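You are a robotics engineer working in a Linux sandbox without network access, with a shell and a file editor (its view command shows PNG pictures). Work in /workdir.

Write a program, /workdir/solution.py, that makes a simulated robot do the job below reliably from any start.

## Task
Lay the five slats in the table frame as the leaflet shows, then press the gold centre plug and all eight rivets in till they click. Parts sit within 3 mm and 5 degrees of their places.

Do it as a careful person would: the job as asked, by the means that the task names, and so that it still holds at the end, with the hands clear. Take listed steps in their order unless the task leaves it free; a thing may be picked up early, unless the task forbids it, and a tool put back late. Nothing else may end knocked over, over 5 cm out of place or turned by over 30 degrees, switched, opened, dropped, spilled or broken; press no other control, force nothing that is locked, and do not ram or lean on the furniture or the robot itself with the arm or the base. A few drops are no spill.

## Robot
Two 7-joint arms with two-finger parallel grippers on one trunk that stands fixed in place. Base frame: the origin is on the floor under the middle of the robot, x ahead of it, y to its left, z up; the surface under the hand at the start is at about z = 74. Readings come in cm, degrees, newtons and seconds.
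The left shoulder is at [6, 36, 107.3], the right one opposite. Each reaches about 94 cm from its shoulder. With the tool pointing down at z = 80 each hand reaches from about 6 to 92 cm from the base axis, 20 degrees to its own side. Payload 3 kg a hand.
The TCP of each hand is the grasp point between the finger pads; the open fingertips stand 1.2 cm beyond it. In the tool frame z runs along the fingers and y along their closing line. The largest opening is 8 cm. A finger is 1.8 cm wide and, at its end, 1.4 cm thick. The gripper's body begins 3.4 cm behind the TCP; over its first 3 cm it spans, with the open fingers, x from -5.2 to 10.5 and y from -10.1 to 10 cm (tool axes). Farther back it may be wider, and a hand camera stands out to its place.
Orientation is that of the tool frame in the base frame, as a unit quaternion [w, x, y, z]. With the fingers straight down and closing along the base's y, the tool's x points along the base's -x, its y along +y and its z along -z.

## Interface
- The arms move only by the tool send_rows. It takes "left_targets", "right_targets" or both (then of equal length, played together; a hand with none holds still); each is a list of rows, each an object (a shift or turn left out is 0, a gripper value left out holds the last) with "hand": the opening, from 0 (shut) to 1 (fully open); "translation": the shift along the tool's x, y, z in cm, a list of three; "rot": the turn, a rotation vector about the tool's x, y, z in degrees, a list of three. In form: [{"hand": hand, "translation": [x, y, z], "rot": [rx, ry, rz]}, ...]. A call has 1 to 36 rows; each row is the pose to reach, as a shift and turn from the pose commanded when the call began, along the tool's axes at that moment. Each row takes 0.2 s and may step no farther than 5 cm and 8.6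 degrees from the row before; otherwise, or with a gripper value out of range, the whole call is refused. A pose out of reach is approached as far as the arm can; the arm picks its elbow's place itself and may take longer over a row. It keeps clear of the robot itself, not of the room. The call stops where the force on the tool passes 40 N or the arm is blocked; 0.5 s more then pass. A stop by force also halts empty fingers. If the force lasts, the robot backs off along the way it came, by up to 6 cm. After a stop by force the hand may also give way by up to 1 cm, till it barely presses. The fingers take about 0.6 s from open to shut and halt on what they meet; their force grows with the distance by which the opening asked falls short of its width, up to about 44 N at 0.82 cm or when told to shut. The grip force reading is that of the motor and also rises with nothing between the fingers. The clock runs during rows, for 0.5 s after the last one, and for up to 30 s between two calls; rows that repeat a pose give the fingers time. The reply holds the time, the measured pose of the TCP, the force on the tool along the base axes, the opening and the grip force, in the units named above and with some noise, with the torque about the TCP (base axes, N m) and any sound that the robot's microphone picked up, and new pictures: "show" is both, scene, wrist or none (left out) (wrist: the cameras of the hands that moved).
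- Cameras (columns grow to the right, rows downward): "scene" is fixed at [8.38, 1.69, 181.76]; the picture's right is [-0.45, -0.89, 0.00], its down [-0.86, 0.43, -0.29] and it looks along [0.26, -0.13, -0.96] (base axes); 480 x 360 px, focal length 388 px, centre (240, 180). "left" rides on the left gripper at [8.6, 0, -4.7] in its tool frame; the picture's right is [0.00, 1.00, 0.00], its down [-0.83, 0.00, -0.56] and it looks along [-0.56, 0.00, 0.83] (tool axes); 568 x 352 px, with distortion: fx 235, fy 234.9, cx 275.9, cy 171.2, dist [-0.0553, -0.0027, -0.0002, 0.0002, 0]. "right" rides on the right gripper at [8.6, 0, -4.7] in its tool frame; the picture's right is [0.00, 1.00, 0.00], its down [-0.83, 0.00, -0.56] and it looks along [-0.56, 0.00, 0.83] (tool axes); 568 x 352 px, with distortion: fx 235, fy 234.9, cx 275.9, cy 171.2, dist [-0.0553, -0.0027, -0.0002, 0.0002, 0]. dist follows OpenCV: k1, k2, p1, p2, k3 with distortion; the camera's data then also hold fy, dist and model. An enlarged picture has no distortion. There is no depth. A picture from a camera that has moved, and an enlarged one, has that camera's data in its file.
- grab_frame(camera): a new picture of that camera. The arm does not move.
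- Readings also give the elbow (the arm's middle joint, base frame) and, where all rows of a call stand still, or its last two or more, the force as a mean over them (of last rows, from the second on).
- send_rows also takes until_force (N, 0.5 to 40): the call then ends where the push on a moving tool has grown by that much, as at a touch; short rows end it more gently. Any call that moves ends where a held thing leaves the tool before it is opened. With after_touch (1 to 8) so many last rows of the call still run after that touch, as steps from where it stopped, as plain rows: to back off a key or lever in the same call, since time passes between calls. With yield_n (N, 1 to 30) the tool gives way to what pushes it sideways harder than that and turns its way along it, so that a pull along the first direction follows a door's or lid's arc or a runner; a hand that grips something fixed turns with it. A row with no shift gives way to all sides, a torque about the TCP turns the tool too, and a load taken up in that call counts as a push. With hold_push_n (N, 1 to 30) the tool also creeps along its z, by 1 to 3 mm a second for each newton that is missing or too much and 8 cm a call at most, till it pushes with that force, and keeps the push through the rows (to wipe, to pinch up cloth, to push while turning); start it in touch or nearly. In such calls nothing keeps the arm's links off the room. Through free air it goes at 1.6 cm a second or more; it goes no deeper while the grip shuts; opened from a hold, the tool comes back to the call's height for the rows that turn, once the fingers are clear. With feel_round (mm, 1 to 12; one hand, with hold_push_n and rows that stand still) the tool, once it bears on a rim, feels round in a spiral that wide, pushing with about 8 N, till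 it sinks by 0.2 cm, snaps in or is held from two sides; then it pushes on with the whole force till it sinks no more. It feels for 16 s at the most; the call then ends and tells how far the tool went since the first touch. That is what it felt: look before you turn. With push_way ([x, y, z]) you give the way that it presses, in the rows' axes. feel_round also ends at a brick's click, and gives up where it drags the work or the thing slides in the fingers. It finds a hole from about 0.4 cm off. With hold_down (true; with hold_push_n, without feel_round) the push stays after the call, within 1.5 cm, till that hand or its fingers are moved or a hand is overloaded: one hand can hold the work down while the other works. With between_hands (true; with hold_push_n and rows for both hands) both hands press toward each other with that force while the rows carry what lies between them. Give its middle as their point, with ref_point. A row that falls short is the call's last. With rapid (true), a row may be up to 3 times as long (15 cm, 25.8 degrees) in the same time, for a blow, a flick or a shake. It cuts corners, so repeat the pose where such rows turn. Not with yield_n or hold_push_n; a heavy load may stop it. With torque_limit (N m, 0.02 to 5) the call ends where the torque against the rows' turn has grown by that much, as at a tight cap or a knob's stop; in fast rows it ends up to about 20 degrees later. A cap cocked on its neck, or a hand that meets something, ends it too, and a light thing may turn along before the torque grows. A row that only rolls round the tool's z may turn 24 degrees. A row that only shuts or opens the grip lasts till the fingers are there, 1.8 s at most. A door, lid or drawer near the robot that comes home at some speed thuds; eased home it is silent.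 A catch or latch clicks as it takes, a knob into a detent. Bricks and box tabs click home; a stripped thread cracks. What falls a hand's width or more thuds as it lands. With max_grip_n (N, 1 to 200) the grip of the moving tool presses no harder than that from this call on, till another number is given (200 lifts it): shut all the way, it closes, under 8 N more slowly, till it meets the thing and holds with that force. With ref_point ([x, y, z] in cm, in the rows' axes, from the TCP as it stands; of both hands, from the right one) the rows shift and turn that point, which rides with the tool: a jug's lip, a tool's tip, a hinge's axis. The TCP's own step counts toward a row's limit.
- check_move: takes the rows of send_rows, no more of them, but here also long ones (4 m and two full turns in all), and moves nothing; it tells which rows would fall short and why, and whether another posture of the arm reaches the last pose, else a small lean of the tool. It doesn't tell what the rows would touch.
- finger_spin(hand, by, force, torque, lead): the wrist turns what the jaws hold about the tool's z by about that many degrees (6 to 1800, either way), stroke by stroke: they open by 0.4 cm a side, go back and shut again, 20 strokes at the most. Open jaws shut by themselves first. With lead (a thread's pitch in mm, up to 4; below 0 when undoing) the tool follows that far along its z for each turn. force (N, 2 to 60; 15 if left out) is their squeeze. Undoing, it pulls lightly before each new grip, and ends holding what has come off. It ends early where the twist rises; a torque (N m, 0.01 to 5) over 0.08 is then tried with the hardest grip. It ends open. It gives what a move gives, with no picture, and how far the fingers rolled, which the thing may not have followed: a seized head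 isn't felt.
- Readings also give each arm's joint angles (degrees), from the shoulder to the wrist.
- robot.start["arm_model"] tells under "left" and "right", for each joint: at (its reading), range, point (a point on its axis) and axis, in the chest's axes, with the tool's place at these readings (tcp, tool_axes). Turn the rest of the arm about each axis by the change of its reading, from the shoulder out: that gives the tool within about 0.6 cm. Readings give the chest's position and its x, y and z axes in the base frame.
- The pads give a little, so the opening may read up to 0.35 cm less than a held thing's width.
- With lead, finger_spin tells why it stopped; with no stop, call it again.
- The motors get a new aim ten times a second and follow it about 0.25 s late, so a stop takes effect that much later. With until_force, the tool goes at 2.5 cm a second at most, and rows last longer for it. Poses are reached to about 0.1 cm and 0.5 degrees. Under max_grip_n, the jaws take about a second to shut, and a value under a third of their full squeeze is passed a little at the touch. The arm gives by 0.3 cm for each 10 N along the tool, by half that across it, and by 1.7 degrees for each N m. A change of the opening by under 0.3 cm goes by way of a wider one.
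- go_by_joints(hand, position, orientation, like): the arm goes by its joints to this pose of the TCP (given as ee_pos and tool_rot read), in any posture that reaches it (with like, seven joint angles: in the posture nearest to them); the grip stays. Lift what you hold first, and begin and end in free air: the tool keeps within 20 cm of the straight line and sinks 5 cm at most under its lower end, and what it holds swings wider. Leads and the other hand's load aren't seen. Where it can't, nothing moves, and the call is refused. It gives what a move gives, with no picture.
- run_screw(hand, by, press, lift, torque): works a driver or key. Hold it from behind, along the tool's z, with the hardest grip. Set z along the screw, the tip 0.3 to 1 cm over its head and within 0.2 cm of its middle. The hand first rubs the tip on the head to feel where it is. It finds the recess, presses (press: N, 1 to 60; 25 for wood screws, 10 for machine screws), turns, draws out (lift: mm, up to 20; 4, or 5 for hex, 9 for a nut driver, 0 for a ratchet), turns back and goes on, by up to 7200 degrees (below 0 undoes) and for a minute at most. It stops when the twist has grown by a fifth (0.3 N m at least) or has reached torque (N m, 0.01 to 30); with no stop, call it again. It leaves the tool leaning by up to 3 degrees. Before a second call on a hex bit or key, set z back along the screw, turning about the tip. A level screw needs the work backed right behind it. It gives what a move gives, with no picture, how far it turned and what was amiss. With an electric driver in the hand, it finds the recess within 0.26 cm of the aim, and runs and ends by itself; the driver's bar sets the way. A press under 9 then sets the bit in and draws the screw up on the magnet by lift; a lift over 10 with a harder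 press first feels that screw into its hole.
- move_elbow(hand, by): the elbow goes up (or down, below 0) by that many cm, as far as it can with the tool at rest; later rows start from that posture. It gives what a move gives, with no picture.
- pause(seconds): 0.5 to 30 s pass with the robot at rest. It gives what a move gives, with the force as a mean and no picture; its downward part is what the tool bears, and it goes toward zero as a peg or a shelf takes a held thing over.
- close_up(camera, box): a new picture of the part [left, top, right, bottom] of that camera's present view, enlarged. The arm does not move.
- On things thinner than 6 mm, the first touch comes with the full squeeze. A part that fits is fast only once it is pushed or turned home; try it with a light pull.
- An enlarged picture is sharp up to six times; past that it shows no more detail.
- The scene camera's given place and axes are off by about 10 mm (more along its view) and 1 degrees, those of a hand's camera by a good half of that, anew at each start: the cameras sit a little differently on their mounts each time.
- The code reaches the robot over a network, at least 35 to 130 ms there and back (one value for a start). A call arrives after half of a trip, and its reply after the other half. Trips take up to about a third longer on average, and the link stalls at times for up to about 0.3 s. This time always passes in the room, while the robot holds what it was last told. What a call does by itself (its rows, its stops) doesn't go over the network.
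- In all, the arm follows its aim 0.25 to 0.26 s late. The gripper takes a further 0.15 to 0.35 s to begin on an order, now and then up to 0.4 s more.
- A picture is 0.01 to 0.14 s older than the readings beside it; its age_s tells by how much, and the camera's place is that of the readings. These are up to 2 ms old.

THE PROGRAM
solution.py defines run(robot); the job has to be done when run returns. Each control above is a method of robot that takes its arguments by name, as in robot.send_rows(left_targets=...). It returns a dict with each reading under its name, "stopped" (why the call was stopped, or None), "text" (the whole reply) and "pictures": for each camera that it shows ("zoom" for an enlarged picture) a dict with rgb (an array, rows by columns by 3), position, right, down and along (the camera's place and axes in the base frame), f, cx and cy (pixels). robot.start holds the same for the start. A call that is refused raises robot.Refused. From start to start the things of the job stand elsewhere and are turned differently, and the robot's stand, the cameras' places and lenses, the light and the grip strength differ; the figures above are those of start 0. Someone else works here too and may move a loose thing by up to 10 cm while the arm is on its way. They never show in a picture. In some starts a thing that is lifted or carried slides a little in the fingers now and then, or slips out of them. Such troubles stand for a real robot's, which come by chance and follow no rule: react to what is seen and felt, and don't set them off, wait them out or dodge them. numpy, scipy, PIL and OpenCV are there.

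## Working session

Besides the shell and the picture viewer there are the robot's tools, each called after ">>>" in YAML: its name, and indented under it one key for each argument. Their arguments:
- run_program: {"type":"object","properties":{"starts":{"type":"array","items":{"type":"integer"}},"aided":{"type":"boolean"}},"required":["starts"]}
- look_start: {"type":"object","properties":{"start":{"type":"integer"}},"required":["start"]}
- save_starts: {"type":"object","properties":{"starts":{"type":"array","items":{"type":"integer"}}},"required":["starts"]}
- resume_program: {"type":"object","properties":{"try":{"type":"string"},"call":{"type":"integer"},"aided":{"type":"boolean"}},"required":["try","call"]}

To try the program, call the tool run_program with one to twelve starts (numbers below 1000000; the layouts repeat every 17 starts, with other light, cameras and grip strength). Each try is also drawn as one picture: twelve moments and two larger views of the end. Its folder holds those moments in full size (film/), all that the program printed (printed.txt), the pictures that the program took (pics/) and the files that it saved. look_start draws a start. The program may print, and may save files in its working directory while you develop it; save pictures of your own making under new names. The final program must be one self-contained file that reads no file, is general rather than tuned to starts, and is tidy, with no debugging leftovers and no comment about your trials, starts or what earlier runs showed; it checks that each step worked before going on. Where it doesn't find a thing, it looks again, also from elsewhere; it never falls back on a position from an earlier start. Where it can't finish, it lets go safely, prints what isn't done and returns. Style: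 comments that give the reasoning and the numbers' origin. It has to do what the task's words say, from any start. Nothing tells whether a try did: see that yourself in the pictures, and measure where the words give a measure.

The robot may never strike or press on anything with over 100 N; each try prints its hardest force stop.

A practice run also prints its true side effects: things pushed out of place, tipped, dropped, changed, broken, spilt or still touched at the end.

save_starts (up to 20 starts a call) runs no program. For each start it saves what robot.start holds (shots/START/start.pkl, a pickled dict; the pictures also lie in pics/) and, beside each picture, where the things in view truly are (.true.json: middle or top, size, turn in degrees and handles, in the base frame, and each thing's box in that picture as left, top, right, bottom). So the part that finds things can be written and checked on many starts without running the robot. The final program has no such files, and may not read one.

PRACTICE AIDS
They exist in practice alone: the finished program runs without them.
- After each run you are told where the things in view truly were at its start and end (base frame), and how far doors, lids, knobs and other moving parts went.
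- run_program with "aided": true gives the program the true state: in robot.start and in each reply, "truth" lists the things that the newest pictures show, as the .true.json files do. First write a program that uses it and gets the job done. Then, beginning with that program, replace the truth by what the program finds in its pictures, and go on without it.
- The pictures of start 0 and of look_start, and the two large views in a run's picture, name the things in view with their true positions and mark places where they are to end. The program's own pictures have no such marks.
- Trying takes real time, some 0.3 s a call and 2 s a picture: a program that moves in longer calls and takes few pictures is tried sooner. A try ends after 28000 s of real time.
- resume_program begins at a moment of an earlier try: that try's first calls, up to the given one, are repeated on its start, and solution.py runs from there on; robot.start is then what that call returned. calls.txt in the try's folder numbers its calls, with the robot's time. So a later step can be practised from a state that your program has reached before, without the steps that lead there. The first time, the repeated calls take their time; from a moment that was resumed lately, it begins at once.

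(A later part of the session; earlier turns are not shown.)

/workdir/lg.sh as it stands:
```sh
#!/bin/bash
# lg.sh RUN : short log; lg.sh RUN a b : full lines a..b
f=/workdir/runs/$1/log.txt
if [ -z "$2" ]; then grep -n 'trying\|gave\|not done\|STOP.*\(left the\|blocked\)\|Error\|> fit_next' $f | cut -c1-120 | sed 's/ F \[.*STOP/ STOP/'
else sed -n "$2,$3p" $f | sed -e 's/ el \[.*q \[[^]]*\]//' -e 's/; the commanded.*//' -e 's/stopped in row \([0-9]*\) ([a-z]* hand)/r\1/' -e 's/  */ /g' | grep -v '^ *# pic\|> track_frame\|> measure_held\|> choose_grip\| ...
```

```bash
cd /workdir; ./lg.sh 015_start5 | tail -18 | cut -c1-100; n=$(grep -n "made out" runs/015_start5/log.txt | head -1 | cut -d: -f1); W=140 ./lg.sh 015_start5 $((n-105)) $n | grep -v "fit.*measure_held" | tail -32; grep "fit.*measure_held" runs/015_start5/log.txt | tail -77 | head -4
```

```text
1117:> fit_next rivet
1223:trying again: the rivet can't be made out in the fingers
1226:> fit_next rivet
1311:trying again: the rivet can't be made out in the fingers
1314:> fit_next rivet
1399:trying again: the rivet can't be made out in the fingers
1409:> fit_next rivet
1420:trying again: the rivet is not where it was
1444:> fit_next rivet
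1549:trying again: the rivet can't be made out in the fingers
1552:> fit_next rivet
1637:trying again: the rivet can't be made out in the fingers
1640:> fit_next rivet
1725:trying again: the rivet can't be made out in the fingers
1735:> fit_next rivet
1746:trying again: the rivet is not where it was
1747:gave up: the rivet is not where it was
1750:not done: rivet, rivet, rivet, rivet, rivet
> fit_next rivet
 > fetch rivet
 . t702 r 2 [71.16 7.67 86.4 ] y-0 l0 F [ 0.5 -0.1 -0.7] gap 0.00 
 . t704 r 8 [ 74.13 -17.28 86.58] y-20 l6 F [-0.2 0.7 0. ] gap 8.04 
 . t706 r 7 [ 75.67 -28.97 85.28] y-29 l9 F [-0.2 -0.3 -0.2] gap 8.04 
 . t707 r 1 [ 75.61 -28.96 86.58] y-29 l9 F [ 0.4 0. -0.1] gap 8.04 
 . t708 go_by_joints r 0 [ 75.85 -29. 86.46] y-29 l9 F [ 0. -0.5 -0.6] gap 8.04 
 . t711 r 12 [ 75.32 -29.7 85.25] y29 l9 F [ 0.5 0. -0.9] gap 8.04 
 > measure [v82, v83] rivet P[ 75.88 -30.46 75.69] y0.0 l0.0
 < measure <rivet P[ 75.95 -30.45 75.67] y0.0 l0.0 q0.74 f0> cpu 0.4
 < choose_grip [right, Grip(P[0. 0. 1.05] y-150.0 l0.0 open 2.8 c0.6)] cpu 3.3
 > pick <rivet P[ 75.95 -30.45 75.67] y0.0 l0.0 q0.88 f1> right Grip(P[0. 0. 1.05] y-150.0 l0.0 open 2.8 c0.6)
 . t716 r 1 [ 75.33 -29.71 86.5 ] y29 l9 F [0.5 0.5 0.6] gap 8.04 
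 . t717 go_by_joints r 0 [ 75.31 -29.66 86.48] y29 l9 F [ 0.7 1.1 -0.1] gap 8.04 
 . t719 r 6 [ 75.93 -30.45 80.65] y30 l0 F [-0.2 -0.1 -1. ] gap 2.79 
 . t720 r 3 [ 75.94 -30.45 78.29] y30 l0 F [ 1. -0.2 0.2] gap 2.79 
 . t723 r 10 [ 75.96 -30.47 76.78] y30 l0 F [-0.3 0.8 -0.2] gap 2.79 uf4 
 . t725 r 5 [ 75.96 -30.47 76.78] y30 l0 F [ 0. 0.4 -0.1] gap 1.17 
 . t727 r 5 [ 75.94 -30.47 79.3 ] y30 l0 F [ 0.4 -0.1 -0.5] gap 1.17 
 > set_pin right
 > hover right 4.70 [1.50, 2.50, 1.50]
 . t728 r 4 [ 75.89 -30.39 86.57] y30 l0 F [ 1. 0.1 -0.3] gap 1.17 
 . t730 r 7 [ 63.76 -13.08 86.54] y6 l0 F [-0.1 0.5 0.5] gap 1.17 
 . t732 r 5 [60.83 -9.02 86.07] y0 l0 F [0. 0.6 0. ] gap 1.17 
 !! measure_held the rivet can't be made out in the fingers
    ~ fit 792 measure_held [v112] n 79 share 0.00 0.00 d [0. 0. 0.] [0. 0. 0.]
    ~ fit 793 measure_held [v112] n 102 share 0.25 0.37 d [0.05 0.04 0.19] [-0.18  0.73  0.  ]
    ~ fit 794 measure_held [v113] n 71 share 0.17 0.22 d [-0.03  0.01 -0.04] [ 0.02  0.16 -0.  ]
    ~ fit 795 measure_held [v113] n 71 share 0.18 0.23 d [ 0.05 -0.01  0.12] [ 0.   -0.28 -0.  ]
```

```bash
cd /workdir && n=$(grep -n "> drag" runs/015_start6/log.txt | head -1 | cut -d: -f1); W=190 ./lg.sh 015_start6 $n $((n+85)) | grep -v "~ fit"
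```

```text
 > drag <short slat P[53.09 31.93 76.42] y0.4 l0.5 q0.94 f1>
 . t447 l 8 [53.16 31.95 79.59] y-0 l0 F [0. 0.1 0.2] gap 0.00 
 . t451 l 19 [53.15 31.91 77.73] y0 l0 F [-0.1 0.2 0. ] gap 0.00 uf3 STOP r15: the force on the tool changed by as much as was asked
 . t452 l 7 [53.05 31.09 77.73] y-0 l0 F [-0.6 -1.7 0.5] gap 0.00 STOP r4: the force on the tool passed its limit at 40 N (the readings are from after the stop)
 !! fetch the short slat had to be moved for a better grip
 !! fit_next the short slat had to be moved for a better grip
trying again: the short slat had to be moved for a better grip
> recover
 . t455 l 13 [53.05 31.12 86.45] y0 l0 F [-0.5 -0.5 -0.2] gap 0.00 
> fit_next short slat
 > fetch short slat
 . t458 l 10 [48.77 33.85 92.75] y-45 l0 F [ 0.4 -1.3 0.2] gap 8.00 
 . t462 l 14 [48.87 30.37 93.31] y28 l12 F [ 0.9 -0.7 -0.1] gap 8.00 
 > measure [v57, v58] short slat P[53.09 29.93 76.42] y0.4 l0.5
 !! fetch the short slat is not where it was
 !! fit_next the short slat is not where it was
trying again: the short slat is not where it was
> recover
 . t463 l 2 [48.87 30.37 93.31] y28 l12 F [ 0.3 -0.8 0.4] gap 8.00 
 > scan left [53.09 29.93 75.07] [17, 17] 15
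 . t465 go_by_joints l 0 [48.87 30.38 93.29] y28 l12 F [-0.1 0.6 -0.5] gap 8.00 
 . t467 l 7 [48.55 25.59 91.15] y15 l20 F [-0.4 -0.7 -0.2] gap 8.00 
 . t470 l 11 [48.59 32.16 90.35] y-30 l0 F [-0.1 -0.8 0. ] gap 8.00 
 . t473 l 10 [60. 30.96 91.01] y-0 l25 F [0.3 0.1 0.2] gap 8.00 
 . t477 l 13 [53.26 22.76 89.43] y59 l14 F [-0.3 -0.2 0.3] gap 8.00 
 . t479 go_by_joints l 0 [53.23 22.72 89.4 ] y59 l14 F [ 0. 0.6 -0.3] gap 8.00 
 . t484 l 21 [50.8 38.7 90.72] y-61 l22 F [ 0.7 -0.1 -0.2] gap 8.00 
 < scan None P[87.93 -3.89 73.97] y2.7 l0.0
> fit_next short slat
 > fetch short slat
 . t504 l 17 [49.97 26.85 92.85] y29 l9 F [ 0.5 -1.2 0.2] gap 8.00 
 . t507 l 11 [47.45 33. 92.85] y-15 l0 F [-0.5 -0.5 0.1] gap 8.00 
 > measure [v64, v65] short slat P[53.11 31.76 76.48] y0.6 l0.2
 < measure <short slat P[53.12 31.76 76.44] y0.6 l0.1 q0.99 f0> cpu 0.2
 > drag <short slat P[53.12 31.76 76.44] y0.6 l0.1 q0.97 f1>
 . t515 l 8 [52.99 31.71 79.63] y-0 l0 F [-0.3 0. -0.1] gap 0.00 
 . t519 l 19 [53.05 31.76 77.72] y-0 l0 F [-0.6 0.4 1. ] gap 0.00 uf3 STOP r16: the force on the tool changed by as much as was asked
 . t521 l 7 [52.58 29.91 77.73] y-0 l0 F [-0.5 2.7 4. ] gap 0.00 
 !! fetch the short slat had to be moved for a better grip
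 !! fit_next the short slat had to be moved for a better grip
trying again: the short slat had to be moved for a better grip
> recover
 . t524 l 13 [52.58 29.88 86.33] y-0 l0 F [-0.4 -0.1 0.2] gap 0.00 
> fit_next short slat
 > fetch short slat
 . t527 l 10 [48.36 33.73 92.63] y-45 l0 F [ 0.9 -0.9 0.4] gap 8.01 
 . t531 l 14 [48.49 30.26 93.17] y29 l12 F [-0.7 0.8 -0.8] gap 8.01 
 > measure [v66, v67] short slat P[52.6 29.83 76.44] y0.6 l0.1
 < measure <short slat P[53.06 31.13 76.45] y1.9 l0.4 q0.98 f0> cpu 0.2
 < choose_grip [left, Grip(P[0. 0. 0.2] y180.0 l0.0 open 4.6 c0.5)] cpu 2.3
 > pick <short slat P[53.06 31.13 76.45] y1.9 l0.4 q0.97 f2> left Grip(P[0. 0. 0.2] y180.0 l0.0 open 4.6 c0.5)
 . t536 l 9 [53.02 31.08 80.48] y2 l0 F [-0.1 -0.2 0.4] gap 4.60 
 . t538 l 3 [53.02 31.08 78.08] y2 l0 F [0.2 0. 0.9] gap 4.60 
 . t539 l 3 [53.03 31.08 78.13] y2 l0 F [-0.2 1. -0.1] gap 4.60 
 . t540 l 3 [53.04 31.09 78.21] y2 l0 F [ 0.2 1.4 -0.1] gap 4.60 
```

```bash
cd /workdir && for s in 1 3 13; do echo == $s; ./lg.sh 015_start$s | grep -v "> fit_next" | cut -c1-150; done; n=$(grep -n "trying.*blocked" runs/015_start13/log.txt | head -1 | cut -d: -f1); sed -n "$((n-9)),$((n+4))p" runs/015_start13/log.txt | cut -c1-200; grep -h -B4 "!! lay_slat the table" runs/015_start[13]/log.txt | cut -c1-130
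```

```text
== 1
356:trying again: the table frame is not where it was
558:trying again: no plug is to be found
642:trying again: the plug is no longer square in the fingers
644: . t709   r 9 [ 62.32 -30.43  82.03] y0 l0 F [-0.2  0.  -0.4] gap 0.00 el [ 27. -35. 132.] q [  3  27   3 124  -2  3
749:trying again: no plug is to be found
834:trying again: no plug is to be found
923:trying again: no plug is to be found
1106:trying again: the plug does not go into the slat
1382:   . t1598   r 8 [56.02 -4.02 85.88] y0 l0 F [ 1.  -0.4 -0.4] gap 0.00 el [ 25. -26. 132.] q [ 24  26   8 118  -6  
1386:trying again: stopped in row 8 (right hand): the held thing left the tool; the commanded pose is now the measured o
== 3
343:trying again: the table frame is not where it was
421:trying again: the table frame is not where it was
== 13
520:   . t400   l 24 [57.21 40.84 79.39] y-180 l1 F [-0.4  0.4  1.2] gap 5.61 el [ 26.  41. 132.] q [ -17   25   10  133
524:trying again: stopped in row 24 (left hand): the arm was blocked; the commanded pose is now the measured one
802:   . t640   r 6 [ 61.51 -32.19  86.5 ] y0 l0 F [-1.2  1.3  0.5] gap 0.00 el [ 24. -35. 134.] q [  5  20  -1 126   1 
806:trying again: stopped in row 3 (right hand): the held thing left the tool; the commanded pose is now the measured on
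855:trying again: the rivet is no longer square in the fingers
857: . t717   r 13 [ 66.14 -34.25  78.1 ] y-23 l39 F [-0.7 -0.7 -0.1] gap 0.00 el [ 36. -38. 119.] q [-3 56  1 75 12 86 
890:trying again: the rivet is not where it was
   ~ fit 197 fit_slat [v45, v46] n 402 share 0.85 0.74 d [ 0.   -0.    0.01] [ 0.33 -0.    0.03]
  < measure <short slat P[57.25 40.86 75.27] y-179.8 l0.5 q0.83 f0>  cpu 0.1
  > choose_grip <short slat P[57.25 40.86 75.27] y-179.8 l0.5 q0.81 f1> [..]
  < choose_grip [left, Grip(P[0.  0.  0.2] y180.0 l0.0 open 5.6 c0.0)]  cpu 2.4
  > pick <short slat P[57.25 40.86 75.27] y-179.8 l0.5 q0.81 f1> left Grip(P[0.  0.  0.2] y180.0 l0.0 open 5.6 c0.0)
   . t400   l 24 [57.21 40.84 79.39] y-180 l1 F [-0.4  0.4  1.2] gap 5.61 el [ 26.  41. 132.] q [ -17   25   10  133  -10   23 -179]  STOP stopped in row 24 (left hand): the arm was blocked; the comma
   !! pick stopped in row 24 (left hand): the arm was blocked; the commanded pose is now the measured one
  !! fetch stopped in row 24 (left hand): the arm was blocked; the commanded pose is now the measured one
 !! fit_next stopped in row 24 (left hand): the arm was blocked; the commanded pose is now the measured one
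trying again: stopped in row 24 (left hand): the arm was blocked; the commanded pose is now the measured one
> recover
 . t403   l 11 [57.23 40.97 86.44] y-180 l1 F [-0.2 -0.4 -0.3] gap 5.61 el [ 22.  40. 136.] q [ -20   15   14  134   -6   32 -182]  
> fit_next short slat
 > fetch short slat
  > track_frame [v42]
   ~ fit 92 track_frame [v42] n 178 share 0.97 0.97 d [-0.01  0.01  0.  ] [ 0.    0.   -0.06]
   ~ fit 93 track_frame [v42] n 31 share 0.42 0.41 d [-0.04 -0.01  0.  ] [0. 0. 0.]
  < track_frame None P[61.    7.02 78.51] y0.2 l0.0 cpu 0.2
  !! lay_slat the table frame is not where it was
--
  > track_frame [v42]
   ~ fit 58 track_frame [v42] n 183 share 0.75 0.77 d [0.17 0.03 0.  ] [ 0.    0.   -0.08]
   ~ fit 59 track_frame [v42] n 25 share 0.36 0.45 d [-0.11  0.01  0.  ] [0. 0. 0.]
  < track_frame None P[50.98 -3.01 78.48] y0.0 l0.0 cpu 0.1
  !! lay_slat the table frame is not where it was
--
  > track_frame [v48]
   ~ fit 84 track_frame [v48] n 187 share 0.70 0.73 d [-0.05 -0.05  0.  ] [ 0.    0.   -0.28]
   ~ fit 85 track_frame [v48] n 26 share 0.42 0.51 d [0.01 0.01 0.  ] [0. 0. 0.]
  < track_frame None P[50.99 -2.97 78.48] y0.0 l0.0 cpu 0.1
  !! lay_slat the table frame is not where it was
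```

```bash
cd /workdir && n=$(grep -n "trying.*square" runs/015_start1/log.txt | head -1 | cut -d: -f1); W=150 ./lg.sh 015_start1 $((n-45)) $((n+12)) | grep -v "~ fit.*held"; grep -n "<plug" runs/015_start1/log.txt | cut -c1-120; n=$(grep -n "trying.*square" runs/015_start13/log.txt | head -1 | cut -d: -f1); W=150 ./lg.sh 015_start13 $((n-22)) $((n+8)) | grep -v "~ fit.*held"
```

```text
 . t640 l 5 [ 52.09 50.98 105.48] y0 l0 F [ 0.3 -0.3 -0.6] gap 8.01 
 . t643 r 9 [ 54.31 -30.84 104.68] y-30 l20 F [ 0.3 0. -0.1] gap 7.99 
 . t646 r 9 [ 57.92 -14.38 101.85] y-60 l0 F [0.3 0.3 0.3] gap 7.99 
 . t647 go_by_joints r 0 [ 57.84 -14.35 101.93] y-60 l0 F [ 0.1 0.2 -0.5] gap 7.99 
 . t649 r 9 [ 71.23 -19.86 104.68] y-75 l20 F [ 0.1 -0.3 0.3] gap 7.99 
 . t653 r 12 [ 46.26 -15.14 95.84] y-30 l20 F [-0.3 -0.2 1. ] gap 7.99 
 . t656 r 10 [53.65 2.32 99.21] y-59 l17 F [ 0.1 0.3 -0.3] gap 7.99 
 < scan None P[93.81 6.72 74. ] y-4.3 l0.0
 . t684 go_by_joints r 0 [53.72 2.41 99.19] y-59 l17 F [-0.4 -0.5 -0.5] gap 7.99 
 . t687 r 8 [ 58.91 -17.49 92.34] y-8 l8 F [-0.1 -0.1 0.1] gap 7.99 
 . t689 r 9 [ 62.6 -32.16 87.14] y29 l7 F [0. 0. 0.2] gap 7.99 
 . t692 r 11 [ 61.04 -30.65 87.25] y-15 l0 F [0. 0.1 0. ] gap 7.99 
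 > measure [v82, v83] plug P[ 62.32 -30.47 77.56] y4.0 l26.1
 < measure <plug P[ 62.37 -30.41 77.72] y0.0 l0.0 q0.72 f0> cpu 0.5
 < choose_grip [right, Grip(P[0. 0. 1.2] y180.0 l0.0 open 4.2 c1.0)] cpu 4.1
 > pick <plug P[ 62.37 -30.41 77.72] y0.0 l0.0 q0.76 f1> right Grip(P[0. 0. 1.2] y180.0 l0.0 open 4.2 c1.0)
 . t698 go_by_joints r 0 [ 61.03 -30.69 87.22] y-15 l0 F [-0.1 -0.2 1.1] gap 7.99 
 . t700 r 6 [ 62.31 -30.44 82.9 ] y0 l0 F [0.2 0.5 0. ] gap 4.20 
 . t701 r 3 [ 62.33 -30.45 80.52] y0 l0 F [ 0.3 0.5 -0.4] gap 4.20 
 . t704 r 11 [ 62.37 -30.38 78.87] y0 l0 F [0.6 1.2 0.2] gap 4.20 uf4 
 . t706 r 5 [ 62.4 -30.4 78.97] y0 l0 F [0.3 0.9 1.1] gap 2.56 
 . t708 r 5 [ 62.32 -30.38 81.52] y0 l0 F [0.6 0.1 0.5] gap 0.41 
 > set_pin right
 > hover right 4.70 [1.50, 2.50, 1.50]
 !! hover the plug is no longer square in the fingers
 !! set_pin the plug is no longer square in the fingers
 !! fit_next the plug is no longer square in the fingers
trying again: the plug is no longer square in the fingers
> recover
 . t709 r 9 [ 62.32 -30.43 82.03] y0 l0 F [-0.2 0. -0.4] gap 0.00 STOP r3: the held thing left the tool
 > scan right [ 62.32 -30.43 75.1 ] [17, 17] 15
 . t710 r 2 [ 62.31 -30.34 86.52] y0 l0 F [ 0.8 -0.3 0. ] gap 0.00 
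 . t712 r 8 [ 57.63 -35.17 91.98] y15 l20 F [-1.2 0.4 0.3] gap 7.96 
 . t715 r 11 [ 57.22 -28.27 91.11] y-30 l0 F [ 0.5 0.4 -0.3] gap 7.96 
 . t720 r 15 [ 70.36 -30.45 91.64] y46 l24 F [ 0. 0.8 -0.1] gap 7.96 
 . t721 go_by_joints r 0 [ 70.4 -30.55 91.72] y46 l24 F [ 0.1 -0.5 0.6] gap 7.96 
 . t723 r 8 [ 62.72 -37.46 90.5 ] y59 l12 F [ 0.7 0.7 -0.2] gap 7.96 
614:      <plug P[ 62.32 -30.47  77.56] y4.0 l26.1 q0.76 f0>
626:  < measure <plug P[ 62.37 -30.41  77.72] y0.0 l0.0 q0.72 f0>  cpu 0.5
627:  > choose_grip <plug P[ 62.37 -30.41  77.72] y0.0 l0.0 q0.76 f1> [..]
629:  > pick <plug P[ 62.37 -30.41  77.72] y0.0 l0.0 q0.76 f1> right Grip(P[0.  0.  1.2] y180.0 l0.0 open 4.2 c1.0)
980:      <plug P[ 62.34 -30.48  77.72] y0.0 l0.0 q0.64 f0>
992:  < measure <plug P[ 62.32 -30.49  77.8 ] y0.0 l0.0 q0.68 f0>  cpu 0.5
993:  > choose_grip <plug P[ 62.32 -30.49  77.8 ] y0.0 l0.0 q0.64 f1> [..]
995:  > pick <plug P[ 62.32 -30.49  77.8 ] y0.0 l0.0 q0.64 f1> right Grip(P[0.  0.  1.2] y180.0 l0.0 open 4.2 c1.0)
 . t669 r 1 [ 66.18 -35.08 86.35] y29 l8 F [ 0.9 0.1 -1.2] gap 7.96 
 . t672 r 11 [ 65.14 -34.24 83.31] y-15 l0 F [ 0.1 0.5 -0.2] gap 7.96 
 > measure [v69, v70] rivet P[ 65.45 -33.96 74.68] y68.1 l89.8
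 < measure <rivet P[ 65.43 -33.96 74.69] y65.1 l89.0 q0.90 f0> cpu 0.4
 < choose_grip [right, Grip(P[0. 0. 1.2] y140.3 l50.0 open 2.8 c9.0)] cpu 33.8
 > pick <rivet P[ 65.43 -33.96 74.69] y65.1 l89.0 q0.89 f1> right Grip(P[0. 0. 1.2] y140.3 l50.0 open 2.8 c9.0)
 . t703 r 1 [ 65.04 -34.19 86.46] y-15 l0 F [-0.3 0.4 1.1] gap 7.96 
 . t704 go_by_joints r 0 [ 65.04 -34.16 86.42] y-15 l0 F [0. 0.8 0.4] gap 7.96 
 . t707 r 11 [ 66.18 -34.22 79.71] y-23 l39 F [0.1 0.3 0. ] gap 2.80 
 . t708 r 3 [ 66.27 -34.2 77.29] y-23 l39 F [-0.6 0.8 -0.2] gap 2.80 
 . t710 r 3 [ 66.1 -34.3 77.25] y-23 l39 F [0. 0.1 0.3] gap 2.80 
 . t712 r 11 [ 66.13 -34.26 75.64] y-23 l39 F [ 0.2 0.6 -0.3] gap 2.80 uf4 
 . t715 r 5 [ 66.13 -34.27 75.64] y-23 l39 F [0.1 0. 0.5] gap 1.23 
 . t716 r 5 [ 66.19 -34.26 78.13] y-23 l39 F [ 0.2 -0.5 -0.1] gap 0.00 
 > set_pin right
 > hover right 4.70 [1.50, 2.50, 1.50]
 !! hover the rivet is no longer square in the fingers
 !! set_pin the rivet is no longer square in the fingers
 !! fit_next the rivet is no longer square in the fingers
trying again: the rivet is no longer square in the fingers
> recover
 . t717 r 13 [ 66.14 -34.25 78.1 ] y-23 l39 F [-0.7 -0.7 -0.1] gap 0.00 STOP r2: the held thing left the tool
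 > scan right [ 66.14 -34.25 75.02] [17, 17] 15
 . t719 r 4 [ 66.29 -34.28 86.47] y-23 l39 F [-0.1 0.2 0.8] gap 0.00 
 . t722 r 11 [ 61.97 -38.67 90.81] y15 l20 F [0. 0.6 0.6] gap 7.98 
 . t725 r 11 [ 61.97 -32.21 90.19] y-30 l0 F [-0.8 -0.2 0.4] gap 7.98 
```

```bash
cd /workdir && wc -l src/*.py && cat mk.sh && cat src/a_core.py
```

```text
  298 src/a_core.py
  289 src/b_vision.py
  128 src/c_things.py
  226 src/d_find.py
  162 src/e_plan.py
  269 src/f_scout.py
  457 src/g_job.py
   75 src/z_dev.py
 1904 total
#!/bin/bash
cd /workdir; cat src/[a-g]_*.py > solution.py; [ "$1" = final ] || cat src/z_dev.py $@ >> solution.py; python3 -m py_compile solution.py
"""Builds the side table top: five slats, the centre plug and eight rivets.

Both hand cameras are first calibrated on the frame's holes. Every part is then
found by fitting its known shape to pictures from two places, is measured again
in the fingers before it is set down, and is checked where it ends.
Lengths are in cm, angles in degrees, forces in N; poses are in the base frame.
"""
import copy
import functools
import itertools
import math

import cv2
import numpy as np
from scipy import ndimage
from scipy.spatial import ConvexHull
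from scipy.spatial.transform import Rotation

# ---------------------------------------------------------------- geometry

EX, EY, UP = np.eye(3)
DOWN = np.diag([-1.0, 1.0, -1.0])  # fingers down, camera on the robot's side


def unit(v):
    v = np.asarray(v, float)
    return v / np.maximum(np.linalg.norm(v, axis=-1, keepdims=True), 1e-9)


def turn(vector):
    """Rotation matrix of a rotation vector in degrees."""
    return cv2.Rodrigues(np.radians(np.asarray(vector, float)))[0]


def turn_vector(matrix):
    return Rotation.from_matrix(matrix).as_rotvec(degrees=True)


def angle_between(a, b):
    return math.degrees(math.acos(np.clip(unit(a) @ unit(b), -1, 1)))


def swing(a, b):
    """Rotation vector of the shortest turn that takes direction a to b."""
    return unit(np.cross(a, b)) * angle_between(a, b)


def wrap(angle):
    return (angle + 180) % 360 - 180


def heading(v):
    return math.degrees(math.atan2(v[1], v[0]))


class Pose:
    """A place p and axes R; a * b is the pose b given in a's axes."""

    def __init__(self, p=(0, 0, 0), R=np.eye(3)):
        self.p, self.R = np.array(p, float), np.array(R, float)

    def __mul__(self, other):
        return Pose(self.p + self.R @ other.p, self.R @ other.R)

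    def inverse(self):
        return Pose(-self.R.T @ self.p, self.R.T)

    def to_base(self, points):
        return np.asarray(points, float) @ self.R.T + self.p

    def to_local(self, points):
        return (np.asarray(points, float) - self.p) @ self.R

    def shifted(self, by):
        return Pose(self.p + by, self.R)

    def raised(self, by):
        return self.shifted(by * UP)

    def backed(self, by):
        """A tool pose drawn back along its fingers."""
        return self.shifted(-by * self.R[:, 2])

    def nudged(self, step):
        """Shifted by step[:3] and turned by step[3:6], both in its own axes."""
        return self * Pose(step[:3], turn(step[3:6]))


def tool_axes(yaw, tilt=0.0):
    """Fingers down, turned by yaw; a positive tilt raises the camera's side."""
    return turn(yaw * UP) @ turn(tilt * EY) @ DOWN


def camera_axes(picture):
    axes = np.column_stack([picture[k] for k in ("right", "down", "along")])
    return Rotation.from_matrix(axes).as_matrix()


class Trouble(Exception):
    """A step did not work; the caller looks again and retries."""


def must(stopped):
    if stopped:
        raise Trouble(stopped)


# ---------------------------------------------------------------- the arms

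FINGER_TIP = 1.2  # the fingertips stand this far beyond the TCP
FULL_OPENING = 8.0

# Link lengths from robot.start["arm_model"]: shoulder to elbow, elbow to wrist,
# the wrist's offset from the tool's axis, and from there down to the TCP.
UPPER_ARM, FOREARM, WRIST_OFFSET, HAND_LENGTH = 32.66, 39.28, 8.8, 20.7
FOREARM_KINK = 12.1  # between the line from elbow to wrist and the forearm's roll axis
# Shoulder to wrist. Folded closer (elbow joint past 169) the arm throws its
# elbow sideways, where the wall is; the upper limit is an all but straight arm.
WRIST_RANGE = (24.2, 70.9)
# An upper arm that leans back farther than this can put the elbow into the wall.
UPPER_ARM_SLOPE = 97.0
LAST_JOINT_MIDDLE, LAST_JOINT_SWING = -45.0, 154.0  # -209 to 119, less 10 each way


class Robot:
    """The robot's controls, its newest readings and the sounds it has heard."""

    def __init__(self, controls):
        self.controls = controls
        self.readings = controls.start
        self.sounds = []
        self.left, self.right = Arm(self, "left"), Arm(self, "right")
        self.arms = (self.left, self.right)

    def call(self, name, **arguments):
        """Returns why the call was stopped or refused, or None."""
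        try:
            self.readings = getattr(self.controls, name)(**arguments)
        except self.controls.Refused as refusal:
            return f"refused: {refusal}"
        for line in self.readings["text"].splitlines():
            if line.startswith("heard:"):
                self.sounds += line[6:].replace(",", " ").split()
        return self.readings["stopped"]


class Arm:
    def __init__(self, robot, side):
        self.robot, self.side = robot, side
        self.sign = 1 if side == "left" else -1
        start = robot.readings
        chest = Pose(start["chest position"], np.array(start["chest axes"]).T)
        self.shoulder = chest.to_base(start["arm_model"][side]["point"][0])
        picture = start["pictures"][side]
        self.given_mount = self.pose.inverse() * Pose(picture["position"], camera_axes(picture))
        self.mount = self.given_mount  # the camera in the tool frame, till it is calibrated
        self.white_balance = np.ones(3, np.float32)
        self.aim = self.pose  # the commanded pose, from which rows count
        self.held = None  # the part in the fingers; its pose is in the tool frame
        self.taken = None  # the same part, as it lay before
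        self.lens = {k: float(picture[k]) for k in ("f", "cx", "cy")}
        self.distortion = float(picture.get("dist", [0.0])[0])
        self.picture_size = np.array(picture["rgb"].shape[1::-1], float)

    def reading(self, name):
        return np.array(self.robot.readings[f"{self.side}_{name}"], float)

    @property
    def pose(self):
        w, x, y, z = self.reading("tool_rot")
        return Pose(self.reading("ee_pos"), Rotation.from_quat([x, y, z, w]).as_matrix())

    @property
    def gap(self):
        return float(self.reading("finger_gap"))

    @property
    def empty(self):
        """For shut fingers; the thinnest thing, a rivet's stem, reads 0.45 cm."""
        return self.gap < 0.25

    def holds(self, kind):
        """Whether the fingers are as far apart as on such a part; the pads give 0.1 cm."""
        return abs(self.gap - (kind.width - 0.1)) < 0.3

    def yaw_and_lean(self, pose):
        """Splits the tool's axes into a yaw and a lean away from the vertical.

        The yaw is counted within the last joint's range, so that going
        straight from one yaw to another never runs into that joint's stop.
        """
        lean = swing(-UP, pose.R[:, 2])
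        yaw = heading(-(turn(-lean) @ pose.R)[:, 0])
        middle = heading(pose.p - self.shoulder) + self.sign * LAST_JOINT_MIDDLE
        return middle + wrap(yaw - middle), lean

    def reaches(self, pose):
        """Whether the pose is in easy reach with the elbow upright."""
        along = pose.R[:, 2]
        hand = pose.p - HAND_LENGTH * along - self.shoulder
        forearm = unit(hand * [1, 1, 0])
        for _ in range(5):  # the wrist's offset lies in the plane of forearm and tool
            offset = unit(forearm - (forearm @ along) * along)
            wrist = hand - WRIST_OFFSET * offset
            span = np.linalg.norm(wrist)
            cosine = (span**2 + FOREARM**2 - UPPER_ARM**2) / (2 * span * FOREARM)
            slope = math.asin(wrist[2] / span) - math.acos(np.clip(cosine, -1, 1))
            slope -= math.radians(FOREARM_KINK)
            forearm = math.cos(slope) * unit(wrist * [1, 1, 0]) + math.sin(slope) * UP
        last_joint = self.sign * heading([-pose.R[:, 0] @ offset, -pose.R[:, 1] @ offset])
        cosine = (span**2 + UPPER_ARM**2 - FOREARM**2) / (2 * span * UPPER_ARM)
        upper_arm = math.degrees(math.asin(wrist[2] / span) + math.acos(np.clip(cosine, -1, 1)))
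        return (WRIST_RANGE[0] < span < WRIST_RANGE[1] and upper_arm < UPPER_ARM_SLOPE
                and angle_between(forearm, along) > 12  # a straight wrist flips over
                and abs(wrap(last_joint - LAST_JOINT_MIDDLE)) < LAST_JOINT_SWING)

    def line(self, start, end, step=3.5, turn_step=7.5):
        """Poses from start to end, one a row, easing in and out on long ways."""
        (yaw0, lean0), (yaw1, lean1) = self.yaw_and_lean(start), self.yaw_and_lean(end)
        sweep = math.hypot(yaw1 - yaw0, np.linalg.norm(lean1 - lean0))
        count = max(1, math.ceil(max(np.linalg.norm(end.p - start.p) / step, sweep / turn_step)))
        shares = np.ones(count) if count < 3 else np.r_[0.5, np.ones(count - 1), 0.5]
        return [Pose(start.p + s * (end.p - start.p),
                     turn(lean0 + s * (lean1 - lean0)) @ tool_axes(yaw0 + s * (yaw1 - yaw0)))
                for s in np.cumsum(shares) / shares.sum()]

    def play(self, poses, opening=None, **options):
        """Runs through the poses, one a row; returns why it stopped early, or None."""
        while poses:
            back, rows = self.aim.inverse(), []
            for pose in poses[:36]:
                step = back * pose
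                rotation = turn_vector(step.R)
                if np.linalg.norm(rotation) > 160:  # rotation vectors wrap round at 180
                    break
                rows.append({"translation": step.p.tolist(), "rot": rotation.tolist()})
                if opening is not None:
                    rows[-1]["hand"] = float(np.clip(opening / FULL_OPENING, 0, 1))
            stopped = self.robot.call("send_rows", **{f"{self.side}_targets": rows}, **options)
            if stopped:
                self.aim = self.pose
                return stopped
            self.aim, poses = poses[len(rows) - 1], poses[len(rows):]
        return None

    def way(self, stations, step=3.5):
        """Poses in straight lines from the present aim through the stations."""
        return [pose for leg in zip([self.aim, *stations], stations) for pose in self.line(*leg, step)]

    def move(self, *stations, step=3.5, rest=1, **options):
        """Moves through the stations, then rests some rows."""
        return self.play(self.way(stations, step) + [stations[-1]] * rest, **options)

    def settle_at(self, pose, within=0.1):
        """Comes to a pose in free air.

        Each move ends some 0.5 mm off at random, so a miss is mostly just tried
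        again; a third of it is put down to the aim itself having drifted.
        """
        for _ in range(4):
            must(self.move(pose.raised(0.2), pose))
            miss = self.pose.p - pose.p
            self.aim = self.aim.shifted(miss / 3)
            if np.linalg.norm(miss) < within:
                break

    def fingers(self, opening, rows=3, **options):
        return self.play([self.aim] * rows, opening, **options)

    def straighten(self):
        """Brings the elbow back upright; sideways moves swing it out, where the wall is."""
        joints = self.reading("joint angles")
        if abs(joints[2]) > 6:
            # The nearest posture is a compromise with the other joints and goes 0.7 of the way.
            roll = joints[2] / 0.7
            joints[:3] += [roll * math.cos(math.radians(joints[1])), 0, -roll]
            x, y, z, w = Rotation.from_matrix(self.aim.R).as_quat()
            if self.robot.call("go_by_joints", hand=self.side, position=self.aim.p.tolist(),
                               orientation=[w, x, y, z], like=joints.tolist()):
                self.aim = self.pose

    def aimed_at(self, target, axes, distance):
        """The tool's pose with these axes that has the target on the camera's axis."""
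        return Pose(target - axes @ (self.mount.p + distance * self.mount.R[:, 2]), axes)

    def picture(self, points):
        """A picture enlarged to the part of the view that holds these points."""
        seen = (self.pose * self.mount).to_local(points)
        seen = seen[:, :2] / np.maximum(seen[:, 2:], 1.0)
        seen *= 1 + self.distortion * np.minimum((seen**2).sum(1, keepdims=True), 2.0)
        pixels = seen * self.lens["f"] + [self.lens["cx"], self.lens["cy"]]
        size = self.picture_size
        low, high = np.clip(pixels.min(0), 0, size), np.clip(pixels.max(0), 0, size)
        half = size / 2 * max(((high - low) / size).max(), 1 / 6)  # sharp up to six times
        middle = np.clip((low + high) / 2, half, size - half)
        box = np.clip(np.r_[middle - half, middle + half], 0, np.r_[size, size])
        reply = self.robot.controls.close_up(camera=self.side, box=box.tolist())
        return View(self, reply["pictures"]["zoom"])
```

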